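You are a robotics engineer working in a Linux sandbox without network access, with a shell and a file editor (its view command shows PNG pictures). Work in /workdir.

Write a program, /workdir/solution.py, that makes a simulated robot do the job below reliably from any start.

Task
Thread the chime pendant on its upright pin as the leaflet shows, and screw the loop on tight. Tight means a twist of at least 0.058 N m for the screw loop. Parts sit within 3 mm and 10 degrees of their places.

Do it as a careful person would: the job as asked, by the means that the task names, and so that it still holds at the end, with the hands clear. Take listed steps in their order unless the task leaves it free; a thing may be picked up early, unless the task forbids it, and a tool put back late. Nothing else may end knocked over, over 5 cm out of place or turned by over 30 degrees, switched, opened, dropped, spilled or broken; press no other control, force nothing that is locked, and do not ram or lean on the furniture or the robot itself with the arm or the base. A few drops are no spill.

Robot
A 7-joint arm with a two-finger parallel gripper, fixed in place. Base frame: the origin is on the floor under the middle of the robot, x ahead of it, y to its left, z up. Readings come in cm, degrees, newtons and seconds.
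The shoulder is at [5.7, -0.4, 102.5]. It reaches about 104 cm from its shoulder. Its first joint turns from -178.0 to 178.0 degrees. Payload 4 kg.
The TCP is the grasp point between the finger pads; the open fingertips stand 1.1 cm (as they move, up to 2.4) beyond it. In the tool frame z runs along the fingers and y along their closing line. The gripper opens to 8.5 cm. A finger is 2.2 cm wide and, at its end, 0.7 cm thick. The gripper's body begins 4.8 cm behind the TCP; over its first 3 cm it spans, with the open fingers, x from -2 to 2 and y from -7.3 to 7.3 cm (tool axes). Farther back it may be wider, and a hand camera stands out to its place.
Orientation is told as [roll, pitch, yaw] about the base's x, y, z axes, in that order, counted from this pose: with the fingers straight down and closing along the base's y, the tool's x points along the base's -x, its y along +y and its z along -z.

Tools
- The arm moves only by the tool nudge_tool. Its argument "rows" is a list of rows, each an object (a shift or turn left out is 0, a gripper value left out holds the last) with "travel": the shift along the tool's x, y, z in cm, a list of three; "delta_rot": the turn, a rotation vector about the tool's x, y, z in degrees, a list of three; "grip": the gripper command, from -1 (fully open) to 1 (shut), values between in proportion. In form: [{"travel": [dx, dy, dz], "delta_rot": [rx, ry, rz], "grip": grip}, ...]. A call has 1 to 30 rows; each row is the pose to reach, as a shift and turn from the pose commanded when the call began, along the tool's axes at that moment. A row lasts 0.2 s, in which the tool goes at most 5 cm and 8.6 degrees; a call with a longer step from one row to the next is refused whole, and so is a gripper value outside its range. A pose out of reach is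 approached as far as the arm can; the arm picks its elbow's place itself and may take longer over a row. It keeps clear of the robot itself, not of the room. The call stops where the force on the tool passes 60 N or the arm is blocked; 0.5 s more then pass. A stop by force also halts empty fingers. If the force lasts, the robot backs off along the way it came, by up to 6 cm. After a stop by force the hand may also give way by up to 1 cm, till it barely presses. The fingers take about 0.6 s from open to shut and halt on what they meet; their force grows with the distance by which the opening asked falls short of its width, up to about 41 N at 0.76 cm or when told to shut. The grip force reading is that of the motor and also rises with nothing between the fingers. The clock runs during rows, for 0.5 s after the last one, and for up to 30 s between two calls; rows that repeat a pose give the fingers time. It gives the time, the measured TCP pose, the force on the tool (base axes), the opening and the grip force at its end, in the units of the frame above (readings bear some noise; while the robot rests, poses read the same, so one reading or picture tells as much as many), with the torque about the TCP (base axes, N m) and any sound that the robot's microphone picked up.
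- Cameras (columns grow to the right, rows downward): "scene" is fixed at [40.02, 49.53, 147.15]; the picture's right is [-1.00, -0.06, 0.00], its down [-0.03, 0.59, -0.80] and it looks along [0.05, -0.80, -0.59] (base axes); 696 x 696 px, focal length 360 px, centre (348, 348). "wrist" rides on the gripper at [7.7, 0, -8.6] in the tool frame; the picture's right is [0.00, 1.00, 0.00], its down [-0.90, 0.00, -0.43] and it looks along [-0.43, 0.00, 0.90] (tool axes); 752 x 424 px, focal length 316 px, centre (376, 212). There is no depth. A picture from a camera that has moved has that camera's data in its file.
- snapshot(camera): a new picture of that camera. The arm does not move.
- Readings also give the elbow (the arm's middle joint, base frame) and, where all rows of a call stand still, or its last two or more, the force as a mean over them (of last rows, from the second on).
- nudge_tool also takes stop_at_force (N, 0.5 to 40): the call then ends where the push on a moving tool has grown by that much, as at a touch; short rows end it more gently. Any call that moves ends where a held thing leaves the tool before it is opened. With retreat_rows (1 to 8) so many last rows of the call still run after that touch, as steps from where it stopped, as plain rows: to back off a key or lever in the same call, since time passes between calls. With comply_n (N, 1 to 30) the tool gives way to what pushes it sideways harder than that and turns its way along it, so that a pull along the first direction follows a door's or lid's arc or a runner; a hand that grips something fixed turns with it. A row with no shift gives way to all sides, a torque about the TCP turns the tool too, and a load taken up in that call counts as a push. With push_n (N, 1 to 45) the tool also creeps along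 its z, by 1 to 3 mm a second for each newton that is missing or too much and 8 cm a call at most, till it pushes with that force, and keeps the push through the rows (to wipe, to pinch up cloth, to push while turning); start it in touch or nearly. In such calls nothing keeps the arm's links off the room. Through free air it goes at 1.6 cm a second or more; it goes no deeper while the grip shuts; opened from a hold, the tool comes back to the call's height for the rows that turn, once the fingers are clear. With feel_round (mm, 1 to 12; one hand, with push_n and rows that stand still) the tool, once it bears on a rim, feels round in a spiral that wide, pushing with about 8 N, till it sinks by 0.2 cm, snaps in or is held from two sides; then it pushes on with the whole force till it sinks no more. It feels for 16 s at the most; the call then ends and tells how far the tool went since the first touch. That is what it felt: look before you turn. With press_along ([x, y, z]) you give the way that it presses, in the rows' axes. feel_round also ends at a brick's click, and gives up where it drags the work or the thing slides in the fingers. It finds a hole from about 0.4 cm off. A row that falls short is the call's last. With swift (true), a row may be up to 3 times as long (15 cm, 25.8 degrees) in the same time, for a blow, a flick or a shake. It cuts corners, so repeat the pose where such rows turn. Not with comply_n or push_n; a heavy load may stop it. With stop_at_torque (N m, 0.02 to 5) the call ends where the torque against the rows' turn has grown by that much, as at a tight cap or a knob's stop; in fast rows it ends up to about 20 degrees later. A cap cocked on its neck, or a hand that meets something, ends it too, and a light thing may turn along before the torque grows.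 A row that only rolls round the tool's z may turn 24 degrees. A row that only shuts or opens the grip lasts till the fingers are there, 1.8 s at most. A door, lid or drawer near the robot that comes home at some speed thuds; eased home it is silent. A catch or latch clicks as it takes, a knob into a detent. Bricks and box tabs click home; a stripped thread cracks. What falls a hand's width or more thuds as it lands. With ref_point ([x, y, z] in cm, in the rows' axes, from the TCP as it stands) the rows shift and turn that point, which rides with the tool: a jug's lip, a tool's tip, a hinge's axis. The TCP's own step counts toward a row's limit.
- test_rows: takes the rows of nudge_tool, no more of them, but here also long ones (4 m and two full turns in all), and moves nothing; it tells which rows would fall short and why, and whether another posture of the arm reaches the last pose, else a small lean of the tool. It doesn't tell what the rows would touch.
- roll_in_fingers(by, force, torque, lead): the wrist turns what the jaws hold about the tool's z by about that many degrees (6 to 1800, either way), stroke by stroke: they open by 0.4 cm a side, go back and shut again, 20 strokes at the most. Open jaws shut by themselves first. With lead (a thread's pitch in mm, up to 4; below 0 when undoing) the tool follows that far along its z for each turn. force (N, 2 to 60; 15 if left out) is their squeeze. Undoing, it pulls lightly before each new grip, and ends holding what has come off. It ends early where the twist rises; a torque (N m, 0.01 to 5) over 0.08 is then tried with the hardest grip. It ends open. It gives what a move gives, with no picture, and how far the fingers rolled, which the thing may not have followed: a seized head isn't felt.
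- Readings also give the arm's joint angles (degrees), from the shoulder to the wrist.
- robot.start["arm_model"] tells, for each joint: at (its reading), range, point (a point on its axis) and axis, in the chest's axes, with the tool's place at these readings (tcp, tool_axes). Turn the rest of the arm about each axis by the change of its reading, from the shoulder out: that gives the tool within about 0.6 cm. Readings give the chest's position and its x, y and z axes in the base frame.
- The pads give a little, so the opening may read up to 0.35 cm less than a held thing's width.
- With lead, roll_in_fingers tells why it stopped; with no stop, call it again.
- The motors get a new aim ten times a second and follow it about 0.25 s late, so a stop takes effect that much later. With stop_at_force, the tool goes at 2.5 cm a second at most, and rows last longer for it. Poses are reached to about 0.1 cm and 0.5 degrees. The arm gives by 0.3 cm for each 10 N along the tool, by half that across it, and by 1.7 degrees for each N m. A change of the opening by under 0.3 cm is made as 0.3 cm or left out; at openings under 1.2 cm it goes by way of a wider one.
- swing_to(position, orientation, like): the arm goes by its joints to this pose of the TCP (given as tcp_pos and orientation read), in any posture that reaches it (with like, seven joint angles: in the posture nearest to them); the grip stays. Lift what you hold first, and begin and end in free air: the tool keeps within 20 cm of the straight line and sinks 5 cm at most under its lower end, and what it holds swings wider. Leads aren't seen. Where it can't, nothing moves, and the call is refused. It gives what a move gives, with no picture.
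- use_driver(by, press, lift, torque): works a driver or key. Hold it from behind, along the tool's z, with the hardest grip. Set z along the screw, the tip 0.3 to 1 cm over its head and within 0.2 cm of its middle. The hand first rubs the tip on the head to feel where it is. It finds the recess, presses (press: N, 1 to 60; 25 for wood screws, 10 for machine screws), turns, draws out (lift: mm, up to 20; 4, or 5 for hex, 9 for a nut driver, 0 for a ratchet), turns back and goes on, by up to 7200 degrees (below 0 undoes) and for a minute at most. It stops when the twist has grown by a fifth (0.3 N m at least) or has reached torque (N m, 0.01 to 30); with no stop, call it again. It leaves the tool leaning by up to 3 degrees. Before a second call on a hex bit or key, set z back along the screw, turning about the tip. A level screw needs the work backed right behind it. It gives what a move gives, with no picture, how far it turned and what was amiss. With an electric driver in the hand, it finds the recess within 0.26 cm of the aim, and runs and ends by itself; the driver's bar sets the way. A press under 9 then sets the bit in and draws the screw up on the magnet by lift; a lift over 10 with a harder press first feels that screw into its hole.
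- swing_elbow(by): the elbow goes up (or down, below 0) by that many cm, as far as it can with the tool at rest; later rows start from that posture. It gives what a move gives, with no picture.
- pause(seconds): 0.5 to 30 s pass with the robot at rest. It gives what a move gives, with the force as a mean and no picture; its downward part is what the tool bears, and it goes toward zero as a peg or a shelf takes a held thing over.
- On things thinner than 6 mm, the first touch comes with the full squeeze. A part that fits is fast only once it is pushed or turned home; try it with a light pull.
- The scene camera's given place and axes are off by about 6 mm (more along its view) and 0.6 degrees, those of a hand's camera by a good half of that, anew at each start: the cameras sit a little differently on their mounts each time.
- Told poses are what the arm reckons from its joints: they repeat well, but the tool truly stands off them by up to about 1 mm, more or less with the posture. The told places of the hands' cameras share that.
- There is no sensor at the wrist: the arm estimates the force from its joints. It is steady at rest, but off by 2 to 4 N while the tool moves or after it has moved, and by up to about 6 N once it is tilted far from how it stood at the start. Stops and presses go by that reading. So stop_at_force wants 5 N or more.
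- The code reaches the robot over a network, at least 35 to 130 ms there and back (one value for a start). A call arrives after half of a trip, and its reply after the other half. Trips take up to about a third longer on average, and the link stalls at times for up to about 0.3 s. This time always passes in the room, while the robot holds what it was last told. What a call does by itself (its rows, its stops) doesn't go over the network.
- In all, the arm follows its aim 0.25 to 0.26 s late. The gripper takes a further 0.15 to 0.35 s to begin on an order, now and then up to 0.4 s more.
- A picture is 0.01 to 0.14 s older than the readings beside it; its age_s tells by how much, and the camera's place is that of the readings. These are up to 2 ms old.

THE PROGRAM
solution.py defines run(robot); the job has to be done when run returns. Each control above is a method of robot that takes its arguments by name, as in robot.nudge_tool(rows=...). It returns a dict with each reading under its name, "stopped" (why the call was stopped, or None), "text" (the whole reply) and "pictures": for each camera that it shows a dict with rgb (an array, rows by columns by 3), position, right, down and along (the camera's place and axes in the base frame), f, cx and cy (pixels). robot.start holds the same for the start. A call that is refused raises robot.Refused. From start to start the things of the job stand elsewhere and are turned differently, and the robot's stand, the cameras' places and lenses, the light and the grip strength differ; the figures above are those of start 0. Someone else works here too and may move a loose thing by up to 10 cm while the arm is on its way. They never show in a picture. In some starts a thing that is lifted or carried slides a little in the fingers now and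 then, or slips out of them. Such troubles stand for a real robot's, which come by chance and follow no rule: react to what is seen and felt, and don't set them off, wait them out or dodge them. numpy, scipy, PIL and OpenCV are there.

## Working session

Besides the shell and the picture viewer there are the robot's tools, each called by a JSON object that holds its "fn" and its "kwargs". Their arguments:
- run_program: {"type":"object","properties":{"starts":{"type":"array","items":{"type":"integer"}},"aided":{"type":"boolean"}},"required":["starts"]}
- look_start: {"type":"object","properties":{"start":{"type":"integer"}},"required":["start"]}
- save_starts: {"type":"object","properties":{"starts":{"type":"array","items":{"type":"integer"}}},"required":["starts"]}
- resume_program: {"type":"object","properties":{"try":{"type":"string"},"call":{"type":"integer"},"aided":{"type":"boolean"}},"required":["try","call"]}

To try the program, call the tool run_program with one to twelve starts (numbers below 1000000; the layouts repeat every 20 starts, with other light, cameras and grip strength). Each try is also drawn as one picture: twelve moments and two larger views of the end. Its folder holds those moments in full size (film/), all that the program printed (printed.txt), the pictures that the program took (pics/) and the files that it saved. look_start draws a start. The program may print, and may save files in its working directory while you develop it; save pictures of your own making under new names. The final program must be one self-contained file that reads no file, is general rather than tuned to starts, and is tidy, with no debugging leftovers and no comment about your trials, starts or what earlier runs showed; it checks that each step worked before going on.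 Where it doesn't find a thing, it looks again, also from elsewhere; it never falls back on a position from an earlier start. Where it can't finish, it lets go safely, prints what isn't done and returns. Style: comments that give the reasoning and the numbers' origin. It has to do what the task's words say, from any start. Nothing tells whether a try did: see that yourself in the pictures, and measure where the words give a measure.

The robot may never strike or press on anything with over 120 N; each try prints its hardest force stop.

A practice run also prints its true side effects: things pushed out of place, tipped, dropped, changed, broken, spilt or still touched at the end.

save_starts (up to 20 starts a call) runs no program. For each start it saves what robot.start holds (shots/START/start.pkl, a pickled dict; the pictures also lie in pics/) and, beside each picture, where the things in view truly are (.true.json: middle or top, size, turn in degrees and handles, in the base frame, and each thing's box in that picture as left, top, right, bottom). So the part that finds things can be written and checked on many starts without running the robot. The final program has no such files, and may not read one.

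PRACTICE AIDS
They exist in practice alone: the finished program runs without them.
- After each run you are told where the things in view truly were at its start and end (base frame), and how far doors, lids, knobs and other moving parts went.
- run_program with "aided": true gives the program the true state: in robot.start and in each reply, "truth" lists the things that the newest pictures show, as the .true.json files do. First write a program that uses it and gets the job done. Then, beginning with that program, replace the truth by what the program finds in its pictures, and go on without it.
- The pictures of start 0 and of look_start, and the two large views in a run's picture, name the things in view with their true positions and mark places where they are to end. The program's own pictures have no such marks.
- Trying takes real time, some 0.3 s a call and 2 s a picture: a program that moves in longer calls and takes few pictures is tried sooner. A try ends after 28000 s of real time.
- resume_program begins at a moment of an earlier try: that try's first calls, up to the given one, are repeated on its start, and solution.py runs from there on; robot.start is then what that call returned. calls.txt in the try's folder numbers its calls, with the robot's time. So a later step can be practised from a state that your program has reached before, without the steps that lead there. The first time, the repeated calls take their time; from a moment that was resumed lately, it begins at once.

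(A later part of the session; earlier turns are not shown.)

View /workdir/view/z.png

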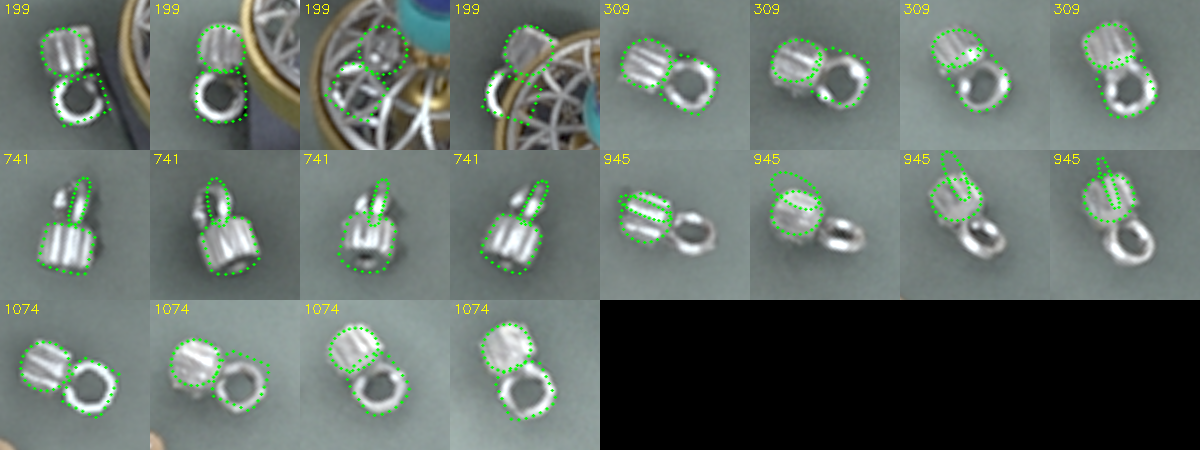

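```bash
cd /workdir && wc -l p1_vision.py p2_arm.py p3_job.py && cat p1_vision.py
```

```text
  627 p1_vision.py
  179 p2_arm.py
  641 p3_job.py
 1447 total
"""Thread the chime pendant on its upright pin and screw the loop on tight.

The hand camera does all the finding. It is first calibrated from a few views of
the bead board. Each part is then found by fitting its outline to the pictures,
gripped from above, aimed at the pin's tip as both appear in one picture, slid
down the pin, and checked in its place. A part that slides in the fingers is set
down and gripped anew; one that falls is looked for, and stood up if it lies.

Lengths are in cm and angles in degrees, in the base frame unless said otherwise.
"""
import contextlib
import itertools
from dataclasses import dataclass, replace

import cv2
import numpy as np
from scipy.optimize import least_squares, minimize
from scipy.sparse import coo_matrix
from scipy.sparse.csgraph import connected_components
from scipy.spatial.transform import Rotation

X, Y, Z = np.eye(3)


class Failure(Exception):
    """The job can't go on; the text says why."""


class Mishap(Exception):
    """A try at a step went wrong, but the step can be begun anew."""


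def length(v):
    return np.linalg.norm(v, axis=-1)


def unit(v):
    return v / length(v)[..., None]


def apart(a, b):
    """Distance between points as seen from above."""
    return length(np.asarray(a)[..., :2] - np.asarray(b)[..., :2])


def at_height(point, z):
    return np.array([point[0], point[1], z])


def turn(axis, angle):
    return Rotation.from_rotvec(np.multiply(axis, angle), degrees=True).as_matrix()


def angle_between(a, b):
    return np.degrees(np.arccos(np.clip(a @ b, -1, 1)))


def bearing(v):
    """The direction of a vector as seen from above."""
    return np.degrees(np.arctan2(v[1], v[0]))


def lattice(*spans):
    """All sums of steps along some directions; a span is (direction, reach, step)."""
    lines = [np.arange(-round(reach / step), round(reach / step) + 1)[:, None] * step * np.asarray(way)
             for way, reach, step in spans]
    return np.array([sum(steps) for steps in itertools.product(*lines)])


# ------------------------------------------------------------------ the kit

def circle(radius, height, n=36):
    t = np.arange(n) * 2 * np.pi / n
    return np.c_[radius * np.cos(t), radius * np.sin(t), np.full(n, height)]


def barrel(*profile):
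    """Points of a turned body that is alike at both ends, from (radius, height) pairs."""
    return np.vstack([circle(r, side * h) for r, h in profile for side in (1, -1)])


@dataclass(frozen=True, eq=False)
class Kind:
    """A kind of part. Its own frame has the origin in its middle and z along its hole.

    The outlines were measured in calibrated close-up pictures of the parts.
    """
    name: str
    width: float
    height: float
    hue: float            # degrees on the colour wheel; None for silver
    tint: tuple           # weights of R, G and B under which it stands out from the felt
    bodies: tuple         # sets of points whose hulls make its silhouette
    rings: tuple          # circular edges seen from above: (style, radius, height, weight)
    toe: float = 0.1      # how far above its foot the fingertips take it
    deeper: float = 0.3   # how much lower they go where there is room, so that a short slide won't lose it
    mouth: float = 0.0    # how far above its foot the hole begins
    under: tuple = None   # its rings as seen from below, where those differ
    lying: tuple = None   # its bodies when it lies, where those differ

    @property
    def wide(self):
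        return self.width > 3

    @property
    def symmetric(self):
        """Whether it may go on the pin either end first."""
        return self.under is None and self is not LOOP


def bead(name, radius, half, hue, tint):
    body = barrel((radius - 0.12, half), (radius - 0.035, half / 2), (radius - 0.015, 0))
    return Kind(name, 2 * radius, 2 * half, hue, tint, (body,), (('hole', 0.195, half - 0.11, 0.25),))


GOLD, SILVER = (0.5, 0.5, -1), (0, 0, 1)
CARNELIAN = bead('carnelian bead', 0.65, 0.45, 18, (1, -0.5, -0.5))
LAPIS = bead('lapis bead', 0.65, 0.45, 229, (-0.5, -0.5, 1))
TURQUOISE = bead('turquoise bead', 0.75, 0.5, 184, (-1, 0.5, 0.5))
SPACER = Kind('fluted spacer', 1.4, 0.5, 43, (0.5, 0.5, -0.8),
              (np.vstack([circle(0.62, 0.25), circle(0.53, -0.19)]),), (('hole', 0.23, 0.11, 0.25),),
              toe=0.0, deeper=0.45)
BALL = Kind('chime ball', 1.6, 1.4, 41, GOLD, (barrel((0.41, 0.7), (0.56, 0.53), (0.7, 0.28), (0.76, 0)),),
            (('hole', 0.195, 0.57, 0.25),), toe=0.35, deeper=0.35)
BAND = Kind('gilt band', 4.5, 0.9, 38, GOLD, (barrel((2.27, 0.44)),), (('hole', 1.84, 0.03, 0.75),), deeper=0.2)
# Cup and cap are the same pierced dome, hollow side up and down: rim, middle ring and hub.
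# The fingers take it by its rim, which is 0.5 tall.
HOLLOW = (('wire', 1.99, 0.70, 1.0), ('wire', 1.26, -0.42, 0.5),
          ('disc', 0.455, -0.37, 0.2), ('hole', 0.27, -0.37, 0.1))
DOMED = (('wire', 2.0, -0.24, 1.0), ('wire', 1.26, 0.43, 0.5),
         ('disc', 0.455, 0.71, 0.2), ('hole', 0.22, 0.71, 0.1))
RIM = barrel((2.05, 0.25))
CUP = Kind('pierced dome (cup)', 4.1, 1.5, None, SILVER, (RIM + 0.5 * Z,), HOLLOW, toe=0.9, deeper=0.45, under=DOMED)
CAP = Kind('pierced dome (cap)', 4.1, 1.5, None, SILVER, (RIM - 0.5 * Z,), DOMED, deeper=0.25, mouth=1.15, under=HOLLOW)
# While the loop stands, its barrel mirrors the felt, so only its shoulder and its eye show.
EYE = barrel((0.6, 0.05))[:, [0, 2, 1]] + 0.55 * Z
LOOP = Kind('screw loop', 1.3, 2.3, None, SILVER, (circle(0.6, -0.42), EYE), (), toe=0.2, deeper=0.0,
            lying=(barrel((0.58, 0.45)) - 0.65 * Z, barrel((0.58, 0.04), (0.48, 0.13))[:, [0, 2, 1]] + 0.55 * Z))
# The bright thread at the pin's end, with the origin at its point.
PIN_TIP = Kind('pin', 0.3, 0.0, None, SILVER,
               (np.vstack([circle(0.06, -0.06), circle(0.14, -0.26), circle(0.14, -0.7)]),), ())

# The wooden posts that the parts stand on; an empty one looks much like a gilt part.
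POST = Kind('post', 0.9, 0.7, 32, GOLD, (barrel((0.45, 0.35)),), ())
LOOK_ALIKES = (SPACER, BALL, POST)

# Heights above the board's felt. The pin stands on a square block in the board's middle.
TABLE_TOP, POST_TOP, BLOCK_TOP, PIN_TOP = -1.2, POST.height, 1.7, 11.1
BOARD_SIZE, FELT_SIZE, BLOCK_SIZE = (17, 46), (16.5, 45.5), 4
FELT_COLOUR = np.array([0.91, 1.02, 0.98])    # R, G and B in white light

# The leaflet's steps: the part, and the height of its foot on the pin.
LEAFLET = [(CARNELIAN, 2.0), (SPACER, 2.9), (CUP, 3.4), (BALL, 3.8), (BAND, 4.5), (CAP, 5.1), (SPACER, 6.6),
           (TURQUOISE, 7.1), (LAPIS, 8.1), (SPACER, 9.0), (CARNELIAN, 9.5), (LOOP, 10.4)]


@dataclass(eq=False)
class Part:
    kind: Kind
    centre: np.ndarray
    rot: np.ndarray
    score: float = 0.0

    @property
    def tilt(self):
        return angle_between(self.rot[:, 2], Z)

    @property
    def spin(self):
        return bearing(self.rot[:, 0])

    @property
    def upright(self):
        """A bead rests on an end or on its side, so a moderate tilt is only an error of the fit."""
        return self.tilt < (6 if self.kind.wide else 15 if self.kind is BALL else 45)

    @property
    def overturned(self):
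        return self.kind.wide and self.tilt > 100

    @property
    def bottom(self):
        return self.centre[2] - (self.kind.height * abs(self.rot[2, 2]) + self.kind.width * length(self.rot[:2, 2])) / 2

    def point(self, height):
        """The point of its axis so far above its foot."""
        return self.centre + self.rot[:, 2] * (height - self.kind.height / 2)

    def rims(self):
        """Points on the ends of the cylinder that holds it."""
        return self.centre + barrel((self.kind.width / 2, self.kind.height / 2)) @ self.rot.T

    def hides(self, point, eye):
        """Whether it stands between a point and an eye."""
        way, sight = self.centre - point, unit(eye - point)
        return way @ sight > 0 and length(np.cross(way, sight)) < self.kind.width / 2

    def moved(self, origin, rot):
        """The part as it is placed by a frame in which it is given."""
        return replace(self, centre=origin + rot @ self.centre, rot=rot @ self.rot)

    def relative(self, origin, rot):
        return self.moved(-origin @ rot, rot.T)


# ------------------------------------------------------------------ pictures

FINGER_ROW = 250    # picture rows from here on may show the fingers


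class View:
    """A hand camera picture and where it was taken.

    mount corrects the told place: a shift and a turn in the camera's own axes. drift is the
    constant by which the camera's told place and the told TCP disagree; balance the colour gains.
    """

    def __init__(self, picture, mount=np.zeros(6), drift=np.zeros(3), balance=np.ones(3)):
        axes = Rotation.from_matrix(np.array([picture[k] for k in ('right', 'down', 'along')]).T).as_matrix()
        self.eye = np.array(picture['position']) - drift + axes @ mount[:3]
        self.rot = axes @ turn(mount[3:], 1)
        self.f = picture['f']
        self.middle = np.array([picture['cx'], picture['cy']]) - 0.5    # pixel centres
        self.rgb, self.fields = np.float32(picture['rgb'] * balance), {}

    def pixel(self, points):
        q = (points - self.eye) @ self.rot
        return q[..., :2] / np.maximum(q[..., 2:], 0.1) * self.f + self.middle

    def ray(self, pixels):
        return unit(np.c_[(pixels - self.middle) / self.f, np.ones(len(pixels))] @ self.rot.T)

    def shows(self, points, margin=2):
        """Whether points lie in the part of the picture that the fingers never cover."""
        uv = self.pixel(points)
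        return ((uv > margin) & (uv < np.array([self.rgb.shape[1], FINGER_ROW]) - margin)).all(-1)

    def plan(self, image, points):
        """An image of this view laid onto a grid of points; NaN where they aren't shown."""
        uv = self.pixel(points).astype(np.float32)
        return np.where(self.shows(points), cv2.remap(image, uv, None, cv2.INTER_LINEAR), np.nan)

    def edges(self, tint, pixels):
        """The gradient of a tint at some pixels, scaled so that any clear edge gives about 1."""
        if tint not in self.fields:
            grey = cv2.GaussianBlur(self.rgb @ np.float32(tint), (0, 0), 0.6)
            slope = np.dstack([cv2.Scharr(grey, -1, 1, 0), cv2.Scharr(grey, -1, 0, 1)])
            power = (slope ** 2).sum(2)
            grain = 9 * np.median(power)    # three times the usual slope is still noise
            self.fields[tint] = slope / np.sqrt(cv2.GaussianBlur(power, (0, 0), 2.5) + grain)[..., None]
        return cv2.remap(self.fields[tint], pixels.astype(np.float32), None, cv2.INTER_LINEAR)


def calibrate(pictures):
    """The camera's mounting error, under which all rays to each feature meet, and the points where they do."""
    sift = cv2.SIFT_create(1200, contrastThreshold=0.012, enable_precise_upscale=True)
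    found = [sift.detectAndCompute(cv2.cvtColor(p['rgb'], cv2.COLOR_RGB2GRAY), None) for p in pictures]
    pixels = [np.array([k.pt for k in keys]) for keys, _ in found]
    first = np.cumsum([0] + [len(p) for p in pixels])
    views = [View(p) for p in pictures]
    links = []
    for i, j in itertools.combinations(range(len(views)), 2):
        pairs = np.array([(a.queryIdx, a.trainIdx)
                          for a, b in cv2.BFMatcher().knnMatch(found[i][1], found[j][1], k=2)
                          if a.distance < 0.75 * b.distance], int).reshape(-1, 2)
        a, b = pixels[i][pairs[:, 0]], pixels[j][pairs[:, 1]]
        across = np.cross(views[i].ray(a), views[j].ray(b))
        near = np.abs(across @ (views[i].eye - views[j].eye)) < 2 * length(across)
        links.append((pairs + first[[i, j]])[near & (length(a - b) > 4)])    # the fingers stand still
    links = np.vstack(links)
    graph = coo_matrix((np.ones(len(links)), links.T), shape=(first[-1], first[-1]))
    track = connected_components(graph, directed=False)[1]
    camera, pixels = np.repeat(np.arange(len(views)), np.diff(first)), np.vstack(pixels)

    def meet(mount, use):
        """For each ray, the point that is nearest to all of its track, and by how many pixels it misses that."""
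        views = [View(p, mount) for p in pictures]
        rays = np.vstack([v.ray(pixels[use & (camera == i)]) for i, v in enumerate(views)])
        eyes = np.array([v.eye for v in views])[camera[use]]
        index = np.unique(track[use], return_inverse=True)[1]
        square = np.eye(3) - rays[:, :, None] * rays[:, None]
        a, b = np.zeros((index.max() + 1, 3, 3)), np.zeros((index.max() + 1, 3, 1))
        np.add.at(a, index, square)
        np.add.at(b, index, square @ eyes[:, :, None])
        points = np.linalg.solve(a + 1e-9 * np.eye(3), b)[index, :, 0]
        return points, (unit(points - eyes) - rays) * views[0].f

    mount, long = np.zeros(6), np.bincount(track)[track] >= 3
    for limit in (25, 4, 1.5, 1):    # pixels; false matches drop out as the fit closes in
        use = long & ~np.isin(track, track[long][length(meet(mount, long)[1]) > limit])
        if use.sum() < 150:
            raise Failure('the hand camera could not be calibrated')
        # The error is told to be some 0.4 cm and 0.4 degrees, which serves as a weak prior.
        mount = least_squares(lambda m: np.r_[meet(m, use)[1].ravel(), m / 0.4], mount,
                              loss='soft_l1', f_scale=limit / 4).x
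    return mount, np.unique(meet(mount, use)[0], axis=0)


# ------------------------------------------------------------------ fitting outlines

CLEAR = 0.7    # a part's own outline scores 1 to 2; on bare felt, outlines stay under 0.4
SURE = 1.1     # and on the edges of some other thing, under this


def outward(curve):
    """Outward normals of a closed curve of pixels."""
    ahead = np.roll(curve, -1, 0) - np.roll(curve, 1, 0)
    normals = np.c_[ahead[:, 1], -ahead[:, 0]] / (length(ahead)[:, None] + 1e-9)
    return normals * np.sign(((curve - curve.mean(0)) * normals).sum())


def hull(pixels):
    """Evenly spaced pixels on the convex hull of some others."""
    corners = cv2.convexHull(pixels.astype(np.float32))[:, 0]
    corners = np.vstack([corners, corners[:1]]).astype(float)
    run = np.r_[0, np.cumsum(length(np.diff(corners, axis=0)))]
    steps = np.arange(48) / 48 * run[-1]
    return np.c_[np.interp(steps, run, corners[:, 0]), np.interp(steps, run, corners[:, 1])]


def outline(part, view):
    """Pixels on the part's edges, and the weighted directions in which its tint falls off there."""
    kind, rot, rings = part.kind, part.rot, part.kind.rings
    sight = view.eye - part.centre
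    facing = unit(sight) @ rot[:, 2]
    if facing < 0 and rings:
        rot, rings = rot * [1, -1, -1], kind.under or rings
    # Open work has a silhouette only in a slanting view, in which its rim shows as a wall.
    solid = np.clip((0.8 - abs(facing)) / 0.3, 0.001, 1) if kind.under else 1
    pixels, normals = [], []
< truncated lines 336-346 >
...t * weight / len(curve) / 2, -out * weight / len(curve) / 2]
        else:    # seen edge-on, a ring closes up
            pixels.append(curve)
            normals.append(out * (weight if style == 'disc' else -weight) * min(1, 2 * abs(facing)) / len(curve))
    return np.vstack(pixels), np.vstack(normals)


def agreement(part, views, shifts=np.zeros((1, 3))):
    """How well the pictures' edges follow the part's outline, for each small shift of it."""
    total = 0
    for view in views:
        pixels, normals = outline(part, view)
        moved = view.pixel(part.centre + shifts) - view.pixel(part.centre)
        total = total - (view.edges(part.kind.tint, pixels + moved[:, None]) * normals).sum((1, 2))
    return total / len(views)


def best_of(parts):
    return max(parts, key=lambda p: p.score)


def best_shift(part, views, shifts):
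    scores = agreement(part, views, shifts)
    return replace(part, centre=part.centre + shifts[scores.argmax()], score=scores.max())


def polish(part, views, ways, axes=()):
    """The best pose nearby, shifting along `ways` and turning about its own `axes` only."""
    ways, axes = np.reshape(ways, (-1, 3)), np.reshape(axes, (-1, 3))
    count = len(ways) + len(axes)

    def posed(x):    # one unit moves the outline by about a pixel
        return replace(part, centre=part.centre + 0.05 * x[:len(ways)] @ ways,
                       rot=part.rot @ turn(x[len(ways):] @ axes, 6 / part.kind.width))

    best = minimize(lambda x: -agreement(posed(x), views)[0], np.zeros(count), method='Nelder-Mead',
                    options=dict(initial_simplex=np.vstack([np.zeros(count), np.eye(count)]),
                                 xatol=0.05, fatol=1e-3))
    return replace(posed(best.x), score=-best.fun)


def fit(part, views, ways, reach, axes=()):
    """Search within `reach` along some directions, then polish."""
    step = 0.06 if len(ways) < 3 else 0.1
    return polish(best_shift(part, views, lattice(*[(way, reach, step) for way in ways])), views, ways, axes)


def by_hole(ball, view):
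    """The ball turned as its hole shows; its outline is too round to tell that.

    The hole is a small dark spot. It scores 0.3 to 1, the shade between highlights about 0.1.
    """
    rots = Rotation.from_euler('yz', list(itertools.product(range(0, 91, 3), range(0, 360, 3))), True).as_matrix()
    size = int(0.9 * view.f / length(view.eye - ball.centre)) | 1
    dark = cv2.morphologyEx(np.log(view.rgb[..., :2].sum(2) + 20), cv2.MORPH_BLACKHAT,
                            cv2.getStructuringElement(cv2.MORPH_ELLIPSE, (size, size)))
    facing = rots[:, :, 2] @ unit(view.eye - ball.centre)
    hole = np.vstack([circle(0.07, 0.6, 4), circle(0.16, 0.6, 8)])
    pixels = view.pixel(ball.centre + np.sign(facing)[:, None, None] * (hole @ rots.transpose(0, 2, 1)))
    scores = np.minimum(np.abs(facing), 0.5) * cv2.remap(dark, np.float32(pixels), None, cv2.INTER_LINEAR).mean(1)
    best = scores.argmax()
    return replace(ball, rot=rots[best] * ([1, 1, 1] if facing[best] > 0 else [1, -1, -1]), score=scores[best])


# ------------------------------------------------------------------ finding things

def grid(centre, half, step):
    """A level square grid of points."""
    line = np.arange(-half, half + step / 2, step)
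    return centre + line[:, None, None] * X + line[None, :, None] * Y


def blend(plans):
    """The mean of several views' plans; 0 where none shows the place."""
    return np.nansum(plans, 0) / np.maximum(np.isfinite(plans).sum(0), 1)


@dataclass
class Board:
    centre: np.ndarray    # on the felt
    yaw: float            # of its short axis, which points away from the robot
    balance: np.ndarray   # colour gains that give the felt its daylight colour

    @property
    def z(self):
        return self.centre[2]

    def local(self, points):
        return (points - self.centre) @ turn(Z, self.yaw)

    def margin(self, points):
        """How far points lie inside the board's edge."""
        return (np.array(BOARD_SIZE) / 2 - np.abs(self.local(points)[..., :2])).min(-1)

    def ground(self, points):
        """The height of what a thing would rest on at some points: block, felt or table."""
        on_block = np.abs(self.local(points)[..., :2]).max(-1) < BLOCK_SIZE / 2
        return self.z + np.select([on_block, self.margin(points) > 0], [BLOCK_TOP, 0], TABLE_TOP)


def find_board(view):
    """The green felt of the bead board, or None if it isn't wholly in view.

    Its outline is cast onto a level plane; the known size then gives the distance.
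    """
    smooth = cv2.blur(view.rgb, (5, 5)) + 1
    green = smooth[..., 1] / np.sqrt(smooth[..., 0] * smooth[..., 2])    # hardly minds warm or cold light
    green[smooth[..., 1] > 1.3 * smooth[..., 0] + 10] = 0    # turquoise, which may lie at the felt's edge
    for level in (1.03, 1.05, 1.015, 1.07, 1.0, 1.09):    # grey gives about 0.99, the felt 0.08 more
        mask = cv2.morphologyEx(np.uint8(green > level), cv2.MORPH_OPEN, np.ones((5, 5)))
        for contour in cv2.findContours(mask, cv2.RETR_EXTERNAL, cv2.CHAIN_APPROX_SIMPLE)[0]:
            pixels = contour[:, 0]
            if cv2.contourArea(contour) < 8000 or pixels.min() < 2 or (pixels + 2 >= mask.shape[::-1]).any():
                continue
            rays = view.ray(pixels)
            flat = np.float32(rays[:, :2] / -rays[:, 2:])
            middle, size, yaw = cv2.minAreaRect(flat)
            depth = FELT_SIZE[1] / max(size)
            if abs(min(size) * depth - FELT_SIZE[0]) < 1.2 and cv2.contourArea(flat) > 0.85 * np.prod(size):
                inside = cv2.fillPoly(np.zeros_like(mask), [contour], 1)
                colour = np.median(smooth[inside > 0], axis=0)
                balance = FELT_COLOUR * colour.mean() / colour
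                if balance.max() < 1.5 * balance.min():    # a colour cast is milder; brown wood needs 2
                    return Board(view.eye + depth * np.array([*middle, -1]),
                                 (yaw + (90 if size[0] > size[1] else 0) + 90) % 180 - 90, balance)
    return None


def showing(views, point, radius):
    """The six nearest views that show all of a ball of that radius about a point."""
    views = [v for v in views if v.shows(point, radius * v.f / length(v.eye - point))]
    return sorted(views, key=lambda v: length(v.eye - point))[:6]


def find_leaflet(features, board):
    """Points all over the leaflet, which leans back behind the board; its print gives most features there."""
    x, y, z = board.local(features).T
    on = (x > BOARD_SIZE[0] / 2) & (x < 25) & (np.abs(y) < BOARD_SIZE[1] / 2) & (z > 1)
    if on.sum() < 20:
        return np.empty((0, 3))
    plane = least_squares(lambda p: (p[0] + p[1] * y + p[2] * z - x)[on], [10, 0, 0.5], loss='cauchy', f_scale=0.2).x
    y, z = np.mgrid[y[on].min() - 2:y[on].max() + 2:0.7, TABLE_TOP:22:0.7].reshape(2, -1)
    return board.centre + np.c_[plane[0] + plane[1] * y + plane[2] * z, y, z] @ turn(Z, -board.yaw)


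def find_pin(views, board):
    """The pin's tip, from the views that show it against the felt; against paper it looks dark."""
    def behind(view):
        return guess + (guess - view.eye) * PIN_TOP / (view.eye[2] - guess[2])

    guess = board.centre + PIN_TOP * Z
    views = showing([v for v in views if board.margin(behind(v)) > 1], guess, 0)
    if len(views) < 2:
        return None
    tip = fit(Part(PIN_TIP, guess, np.eye(3)), views, (X, Y), 0.8)
    return tip if tip.score > 0.4 else None    # it is only three pixels wide from here


def colour_spots(kind, views, board):
    """The places on and around the board that stand out most by a kind's colour."""
    step = 0.2
    points = grid(board.centre, 34, step)
    points[..., 2] = board.ground(points) + (POST_TOP + kind.height) / 2
    plans = []
    for view in views:
        hue, saturation, value = cv2.split(cv2.cvtColor(view.rgb, cv2.COLOR_RGB2HSV))
        surroundings = cv2.medianBlur(np.uint8(np.minimum(value, 255)), 61)
        light = value / (surroundings + np.float32(5))
        if kind.hue is None:
            colour = np.clip(light - 1.1, 0, 0.5) * (saturation < 0.25)
        else:
            off = (hue - kind.hue + 180) % 360 - 180
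            colour = np.exp(-(off / 13) ** 2) * np.clip(saturation - 0.2, 0, 0.3) * np.minimum(light, 1.5)
        plans.append(view.plan(np.float32(colour), points))
    colour, cells = blend(plans), kind.width / step
    if kind is BAND:    # its colour peaks in its middle when summed around a circle; that of its wooden bar doesn't
        ring = np.abs(length(grid(0 * Z, 2.4, step)) - 2.05) < 0.3
        colour, cells = cv2.filter2D(colour, -1, ring / ring.sum()), cells / 4
    amount = cv2.GaussianBlur(colour, (0, 0), 0.45 * cells) - cv2.GaussianBlur(colour, (0, 0), 0.9 * cells)
    peaks = (amount == cv2.dilate(amount, np.ones((int(cells) | 1,) * 2))) & (amount > 0.003)
    # The leaflet stands close behind the board, so little room is searched on that side.
    peaks &= (board.margin(points) > -10) & (board.local(points)[..., 0] < BOARD_SIZE[0] / 2 + 1)
    spots = points[peaks][np.argsort(-amount[peaks])]
    return [*spots[board.margin(spots) > 0][:12], *spots[board.margin(spots) <= 0][:4]]


def stances(kind, fallen):
    """The ways in which a part may stand, or also lie once it has fallen; one list for each tilt."""
    tilts = [0]
    if fallen and kind.wide:
        tilts += [15, 30, 50, 150, 165, 180] if kind.under else [15, 30, 45]
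    elif fallen:    # the loop may tip on until its eye lies on the ground
        tilts += [90, 108] if kind is LOOP else [45, 90]
    spins = range(0, 180, 30) if kind is LOOP else [0]
    return [[turn(Z, way) @ turn(Y, tilt) @ turn(Z, spin) for way in (range(0, 360, 30) if tilt % 180 else [0])
             for spin in spins] for tilt in tilts]


def has_colour(part, views):
    """Whether the pictures show the kind's colour just inside the part's outline."""
    samples = []
    for view in views:
        pixels, normals = outline(part, view)
        inside = np.float32([pixels - 2 * unit(normals)])
        samples.append(cv2.remap(view.rgb, inside, None, cv2.INTER_LINEAR))
    hue, saturation, _ = cv2.cvtColor(np.median(np.hstack(samples), 1, keepdims=True), cv2.COLOR_RGB2HSV)[0, 0]
    if part.kind.hue is None:
        return saturation < 0.2
    return saturation > 0.2 and abs((hue - part.kind.hue + 180) % 360 - 180) < 12    # gold to carnelian is 24


def examine(kind, views, spot, fallen):
    """The best fit of a kind of part near a spot, or None if there is no such part."""
    views = showing(views, spot, kind.width / 2)
    if len(views) < 2:
        return None
    reach = 1.2 if kind.wide else 0.6
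    shifts = lattice((X, reach, 0.12), (Y, reach, 0.12), (Z, 1.8 if fallen else 0.75, 0.15))
    ahead = 0.35 * (fallen and kind is LOOP)    # its middle lies beyond its barrel, which is the brightest
    tries = [best_of(best_shift(Part(kind, spot + ahead * rot[:, 2], rot), views, shifts) for rot in rots)
             for rots in stances(kind, fallen)]
    axes = ([X, Y] if fallen else []) + ([Z] if kind is LOOP else [])
    fits = [polish(p, views, (X, Y, Z), axes) for p in sorted(tries, key=lambda p: -p.score)[:3]]
    # A bead can't rest at a moderate tilt, so such a fit counts only by how well it does when set upright.
    part = best_of(polish(replace(p, rot=turn(Z, p.spin)), views, (X, Y, Z))
                   if fallen and p.upright and not kind.wide else p for p in fits)
    if part.tilt > 90 and kind.symmetric:
        part.rot = part.rot * [1, -1, -1]
    return part if part.score > CLEAR and has_colour(part, views) else None


def find_parts(kinds, views, board, known, fallen=False):
    """A part for each of the kinds, as far as they are found, apart from the known things."""
    def free(kind, spot, others):    # a small outline may fit on a wide part, but not the other way round
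        return all(length(spot - p.centre) > 0.4 * (kind.width + p.kind.width)
                   for p in others if p.kind.wide or not kind.wide)

    def unhidden(spot):    # the views in which no known thing stands before it
        return [v for v in views if not any(p.hides(spot, v.eye) for p in known)]

    def genuine(part):    # a thing's own outline fits it best
        rivals = [examine(kind, unhidden(part.centre), part.centre, fallen and kind is not POST)
                  for kind in LOOK_ALIKES if part.kind in LOOK_ALIKES and kind is not part.kind]
        return all(p.score < part.score or apart(p.centre, part.centre) > 0.6 for p in rivals if p)

    fits = [examine(kind, unhidden(spot), spot, fallen) for kind in dict.fromkeys(kinds)
            for spot in colour_spots(kind, views, board) if free(kind, spot, known)]
    wanted, found = list(kinds), []
    for part in sorted(filter(None, fits), key=lambda p: -p.score):
        if part.kind in wanted and free(part.kind, part.centre, known + found) and genuine(part):
            wanted.remove(part.kind)
            found.append(part)
    return found


def rested(part, views, board):
    """The part set exactly on what it rests on, since those heights are known better than its own."""
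    kind, views = part.kind, showing(views, part.centre, 0)
    if part.upright:
        part = replace(part, rot=turn(Z, part.spin))
    elif kind.wide:
        return part
    levels = np.unique([*board.ground(part.centre + circle(0.5, 0, 8)), board.z + POST_TOP])
    heights = levels + (kind.height if part.upright else kind.width) / 2
    tries = [fit(replace(part, centre=at_height(part.centre, z)), views, (X, Y), 0.4)
             for z in heights if views and abs(z - max(part.centre[2], heights[0])) < 0.55]
    return best_of(tries or [part])


def slide(part, before, after):
    """How far a held part has moved between two views, across the line of sight.

    The camera rides with the hand, so the part's edges should stay at the same pixels.
    """
    border = cv2.convexHull(np.int32(np.round(outline(part, before)[0])))
    mask = cv2.dilate(cv2.fillConvexPoly(np.zeros(before.rgb.shape[:2], np.uint8), border, 1), np.ones((3, 3)))
    pixels = np.argwhere(mask)[:, ::-1]
    pattern = before.edges(part.kind.tint, pixels[None])[0]
    strong = np.argsort(-length(pattern))[:len(pixels) // 3]
    sight, distance = unit(part.centre - before.eye), length(part.centre - before.eye)
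    points = before.eye + before.ray(pixels[strong]) * distance
    across = unit(np.cross(sight, before.rot[:, 0]))    # the jaws allow no shift along their own line
    steps = lattice(([1, 0], 1.0, 0.02), ([0, 1], 0.4, 0.2))
    moved = before.pixel(points + (steps @ [across, sight])[:, None])
    scores = (after.edges(part.kind.tint, moved) * pattern[strong]).sum((1, 2))
    # A bead on the pin, seen behind the held one, matches about as well; so a far shift has to stand out.
    return steps[(scores * np.where(np.abs(steps[:, 0]) < 0.4, 1, 0.6)).argmax(), 0]
```

```bash
cd /workdir && cat u35.py; echo ------; cat u36.py; echo -----; cat mk.sh; cat strip.py; cat ed.py
```

```text
from rec import *
import sol as N, sol_new as O, sys
from multiprocessing import Pool
D=[d for d in pickle.load(open('loops.pkl','rb')) if d['truth'] and (d['truth']['tilt']>45 or d['truth']['centre'][2]<95)]
def one(d):
    t=d['truth']; c=np.array(t['centre']); s=f"{d['run']} {d['shots'][0]['call']} t{t['tilt']} "
    for M in (O,N)[int(sys.argv[1]):]:
        board=M.Board(*d['board']); views=[M.View(s['pic'],d['mount'],d['drift'],board.balance) for s in d['shots']]
        spots=[p for p in M.colour_spots(M.LOOP,views,board) if M.apart(p,c)<1.5]
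        p=spots and M.examine(M.LOOP,views,spots[0],True)
        if not p: s+=' | none!'; continue
        p=M.rested(p,views,board)
        db=(M.bearing(p.rot[:,2])-t['yaw']-90+180)%360-180
        s+='!'*int(M.length(p.centre-c)>.28 or abs(p.tilt-t['tilt'])>14)
        s+=f" yaw{t['yaw']} | {(p.centre-c).round(2)} t{p.tilt:.0f} b{M.bearing(p.rot[:,2]):.0f} s{p.score:.2f}"
    return s
with Pool(2) as P:
    for s in P.map(one,D,1):
        if '!' in s: print(s)
print(len(D))
------
from rec import *
from sol import *
D=pickle.load(open('loops.pkl','rb')); ims=[]
for d in D:
    c0=d['shots'][0]['call']
    if not(d['run'].startswith('053') and (c0 in(199,945,1074) or 290<c0<320 or 735<c0<765)): continue
    c=np.array(d['truth']['centre']); board=Board(*d['board']); views=[View(s['pic'],d['mount'],d['drift'],board.balance) for s in d['shots']]
    spot=[p for p in colour_spots(LOOP,views,board) if apart(p,c)<1.5][0]
    p=examine(LOOP,views,spot,True); vs=showing(views,spot,.65)
    print(c0,c,d['truth']['tilt'],'spot',spot-c,'fit',p.centre-c,round(p.tilt),p.rot[:,2],round(p.score,2))
    T=[]
    for rots in stances(LOOP,True):
        T+=[best_shift(Part(LOOP,c,rot),vs,lattice((X,.24,.12),(Y,.24,.12),(Z,.15,.15))) for rot in rots]
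    for q in sorted(T,key=lambda p:-p.score)[:2]:
        r=polish(q,vs,(X,Y,Z),(X,Y,Z)); print('   ',round(q.score,2),r.centre-c,round(r.tilt),r.rot[:,2],round(r.score,2))
    for v in views[:4]:
        im,to=face(v,c,1.8,150); dots(im,to(outline(p,v)[0])[::2]); ims.append(label(im,str(c0)))
sheet(ims,8)
-----
#!/bin/sh
cd /workdir
cat p1_vision.py p2_arm.py p3_job.py > sol.py
if [ "$1" = clean ]; then python strip.py; else cat sol.py dbg.py > solution.py; fi
if [ "$1" = drop ]; then sed "s/__DROPS__/$2/; s/__SEED__/${3:-0}/; s/__MAXROW__/${4:-30}/" drop.py >> solution.py; fi
python -c "import solution" && wc -l solution.py
import re
s=open('sol.py').read()
s=re.sub(r"def log\(\*a, \*\*k\):\n.*\n.*\n\n\n","",s)
s=''.join(l for l in s.splitlines(True) if not re.match(r"\s*(if seen: |for p in found: )?log\(",l))
open('solution.py','w').write(s)
def sub(f,*pairs):
    s=open(f).read()
    for a,b in zip(pairs[::2],pairs[1::2]):
        assert s.count(a)==1,(s.count(a),a)
        s=s.replace(a,b)
    open(f,'w').write(s)
def between(f,a,b,new):
    s=open(f).read(); i=s.index(a); j=s.index(b,i); open(f,'w').write(s[:i]+new+s[j:])
```

```bash
cd /workdir && sed -n 325,352p p1_vision.py; cat p2_arm.py
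```

```text
    facing = unit(sight) @ rot[:, 2]
    if facing < 0 and rings:
        rot, rings = rot * [1, -1, -1], kind.under or rings
    # Open work has a silhouette only in a slanting view, in which its rim shows as a wall.
    solid = np.clip((0.8 - abs(facing)) / 0.3, 0.001, 1) if kind.under else 1
    pixels, normals = [], []
    for body in kind.lying if kind.lying and not part.upright else kind.bodies:
        curve = hull(view.pixel(part.centre + body @ (part.rot if kind.under else rot).T))
        pixels.append(curve)
        normals.append(outward(curve) * solid / len(curve))
    for style, radius, height, weight in rings:
        curve = view.pixel(part.centre + circle(radius, height, 48 if radius > 1 else 16) @ rot.T)
        out = outward(curve)
        if style == 'wire':    # two edges; with the blur they lie 0.08 to either side
            half = 0.082 * view.f / length(sight)
            pixels += [curve + half * out, curve - half * out]
            normals += [out * weight / len(curve) / 2, -out * weight / len(curve) / 2]
        else:    # seen edge-on, a ring closes up
            pixels.append(curve)
            normals.append(out * (weight if style == 'disc' else -weight) * min(1, 2 * abs(facing)) / len(curve))
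    return np.vstack(pixels), np.vstack(normals)


def agreement(part, views, shifts=np.zeros((1, 3))):
    """How well the pictures' edges follow the part's outline, for each small shift of it."""
    total = 0
    for view in views:
        pixels, normals = outline(part, view)


# ------------------------------------------------------------------ the arm

DOWN = np.diag([-1.0, 1.0, -1.0])      # the tool's axes when roll, pitch and yaw read zero
CAMERA = np.array([7.69, 0, -8.605])   # the hand camera in the tool frame
PALM = 4.8                             # the gripper's body begins so far behind the TCP
WRIST, ARM_LENGTH = 30.95, 72.6        # from the arm model: TCP to wrist, and wrist to shoulder at most
PLAY = 1.2                             # by so much the fingers open wider than the part they take
TOUCH = 6                              # N; just above the error of the force reading


def attitude(yaw, pitch=0, roll=0):
    """The tool's axes. A pitch below 0 swings the fingers away from the camera's side."""
    return turn(Z, yaw) @ turn(Y, pitch) @ turn(X, roll) @ DOWN


def leaning(rot):
    """Whether the fingers point other than straight down."""
    return angle_between(rot[:, 2], -Z) > 5


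def swing(a, b):
    """The turn from axes a to axes b, as a rotation vector in a."""
    return Rotation.from_matrix(a.T @ b).as_rotvec(degrees=True)


def fingertip(opening):
    """How far the fingertips stand beyond the TCP: 1.1 when open, more as their links swing in."""
    return 1.1 + np.sqrt(5.715 ** 2 - (opening / 2 - 0.55) ** 2) - 4.356


def hand_gap(points, position, rot, width):
    """How near some points come to the hand as it closes in, fingers first, on a part of that width."""
    tip, jaw = fingertip(width), (width + PLAY) / 2
    free = width / 2 if width > 3 else -9    # around a wide part there is room between the jaws
    # Pairs of boxes in the tool frame that are open toward the arm: from and to in x and in y, and to in z.
    back, front, inner, outer, end = np.array([(-1.1, 1.1, free, jaw + 0.7, tip),            # fingers
                                               (-2, 2, free - 1, jaw + 2.7, tip - 3.5),      # their links
                                               (-2, 2, -9, 7.3, -PALM),                      # body
                                               (-6.5, 4.5, -9, 4.6, -7.8),                   # wrist
                                               (0, 10.7, -9, 3, -7.3)]).T                    # camera
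    x, y, z = ((points - position) @ rot).T[:, :, None]
    return np.max([back - x, x - front, inner - np.abs(y), np.abs(y) - outer, z - end], axis=0).min()


def grip_command(opening):
    return float(np.clip(1 - 2 * opening / 8.5, -1, 1))


class Arm:
    """Moves to poses in the base frame.

    Rows count from the pose last commanded, which isn't told. `aim` keeps track of it and is
    drawn toward each reading, so that small errors don't add up.
    """

    def __init__(self, robot):
        self.robot = robot
        self.shoulder = np.array(robot.start['chest position']) + 6 * X
        self.note(robot.start)

    def note(self, reply, aim=None, aim_rot=None):
        self.reply, self.position, self.opening = reply, np.array(reply['tcp_pos']), reply['width']
        self.rot = attitude(*reply['orientation'][::-1])
        self.arrived = (aim is not None and not reply['stopped'] and length(self.position - aim) < 0.35
                        and length(swing(aim_rot, self.rot)) < 1.5)
        self.aim, self.aim_rot = self.position, self.rot
        if self.arrived:
            self.aim = aim + 0.4 * (self.position - aim)
            self.aim_rot = aim_rot @ turn(swing(aim_rot, self.rot), 0.4)

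    def azimuth(self, point):
        return bearing(point - self.shoulder)

    def heading(self, position, rot):
        """The yaw counted from the line to the shoulder. The last joint allows 0 to 360, no more."""
        return (bearing(rot[:, 1]) - 90 - self.azimuth(position)) % 360

    def attitude(self, position, heading, pitch=0, roll=0):
        return attitude(self.azimuth(position) + heading, pitch, roll)

    def row(self, position, spin):
        return {'travel': ((position - self.aim) @ self.aim_rot).tolist(), 'delta_rot': spin.tolist()}

    def reaches(self, position, rot):
        """Whether the arm gets to a pose, with the wrist turning the way that `travel` takes."""
        poses = [*self.halfway(position, rot), (position, rot)]
        return 'would fall short' not in self.robot.test_rows(
            rows=[self.row(p, swing(self.aim_rot, r)) for p, r in poses])['text']

    def eased(self, position, rot):
        """The attitude, made upright if the wrist can't bend so far there; higher up it can lean outward less."""
        return rot if not leaning(rot) or self.reaches(position, rot) else attitude(bearing(rot[:, 1]) - 90)

    def halfway(self, position, rot):
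        """A pose to pass if the shortest turn could run the last joint into its stop."""
        ends, middle = [self.heading(self.aim, self.aim_rot), self.heading(position, rot)], (self.aim + position) / 2
        return [(middle, self.attitude(middle, np.mean(ends)))] if np.ptp(ends) > 140 else []

    def within_reach(self, position, rot):
        """The position, drawn in toward the shoulder if the arm is too short for it."""
        wrist = position - WRIST * rot[:, 2] - self.shoulder
        excess = length(wrist[:2]) - np.sqrt(max(ARM_LENGTH ** 2 - wrist[2] ** 2, 0))
        return position - max(excess, 0) * unit(at_height(wrist, 0))

    def move(self, *positions, rot=None, opening=None, step=3.5, **options):
        """One call along straight lines through some positions; tells whether it got there."""
        rot = self.aim_rot if rot is None else rot
        spin, path = swing(self.aim_rot, rot), [self.aim]
        for position in positions:
            count = np.clip(max(length(position - path[-1]) / step, length(spin) / 7), 1, 28 // len(positions))
            path += list(np.linspace(path[-1], position, int(np.ceil(count)) + 1)[1:])
        rows = []
        for position, share in zip(path[1:], np.linspace(0, 1, len(path))[1:]):
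            position = self.within_reach(position, self.aim_rot @ turn(spin, share))
            rows.append(self.row(position, spin * share))
        if opening is not None:
            rows[0]['grip'] = grip_command(opening)
        self.note(self.robot.nudge_tool(rows=rows + rows[-1:] * 2, **options), position, rot)
        stopped = self.reply['stopped'] or ''
        if 'passed its limit' in stopped:
            raise Failure('the hand ran into something')
        if 'left the tool' in stopped:
            raise Mishap('it slipped out of the fingers')
        return self.arrived

    def travel(self, position, rot=None, opening=None, step=3.5):
        """A move through free air, which has to arrive."""
        rot = self.aim_rot if rot is None else rot
        for middle, middle_rot in self.halfway(position, rot):
            self.move(middle, rot=middle_rot)
        if not any(self.move(position, rot=rot, opening=opening, step=step) for _ in range(4)):
            raise Mishap('the arm could not get to where it was needed')

    def settle(self, position):
        """Arrive to within 0.4 mm. The joints stick, so each correction comes with a little hop."""
        self.travel(position, step=1.5)
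        for _ in range(4):
            if apart(self.position, position) < 0.04:
                break
            goal = at_height(self.aim + 0.7 * (position - self.position), position[2])
            self.move(goal + 0.3 * Z, goal)

    def feel(self, goal, step=0.4):
        """Gently along a line to a position; False if something is in the way.

        The force reading is noisy, so a touch counts only if it comes again at the same place.
        """
        way, rot, touched = unit(goal - self.aim + 1e-6), self.aim_rot, np.inf
        for _ in range(4):
            arrived = self.move(goal, rot=rot, step=step, stop_at_force=TOUCH)
            left = (goal - self.position) @ way
            if arrived or left < 0.1:
                return True
            if left > touched - 0.15:
                break
            touched = left
            self.move(goal - (left + 0.3) * way, rot=rot)
        return False

    def rise(self, z):
        """Up to a height; near a joint's stop the attitude may give on the way."""
        for _ in range(4):
            if self.position[2] > z - 0.25:
                return
            above = at_height(self.aim, z)
            self.move(above, rot=self.eased(above, self.aim_rot))
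        raise Mishap('the arm could not rise')

    def grip(self, opening):
        self.note(self.robot.nudge_tool(rows=[{'grip': grip_command(opening)}]), self.aim, self.aim_rot)

    def twist(self):
        """The torque about the vertical, as a mean over some readings at rest."""
        return np.mean([self.robot.pause(seconds=0.5)['wrist_torque'][2] for _ in range(4)])

    def picture(self):
        return self.robot.snapshot(camera='wrist')['pictures']['wrist']
```

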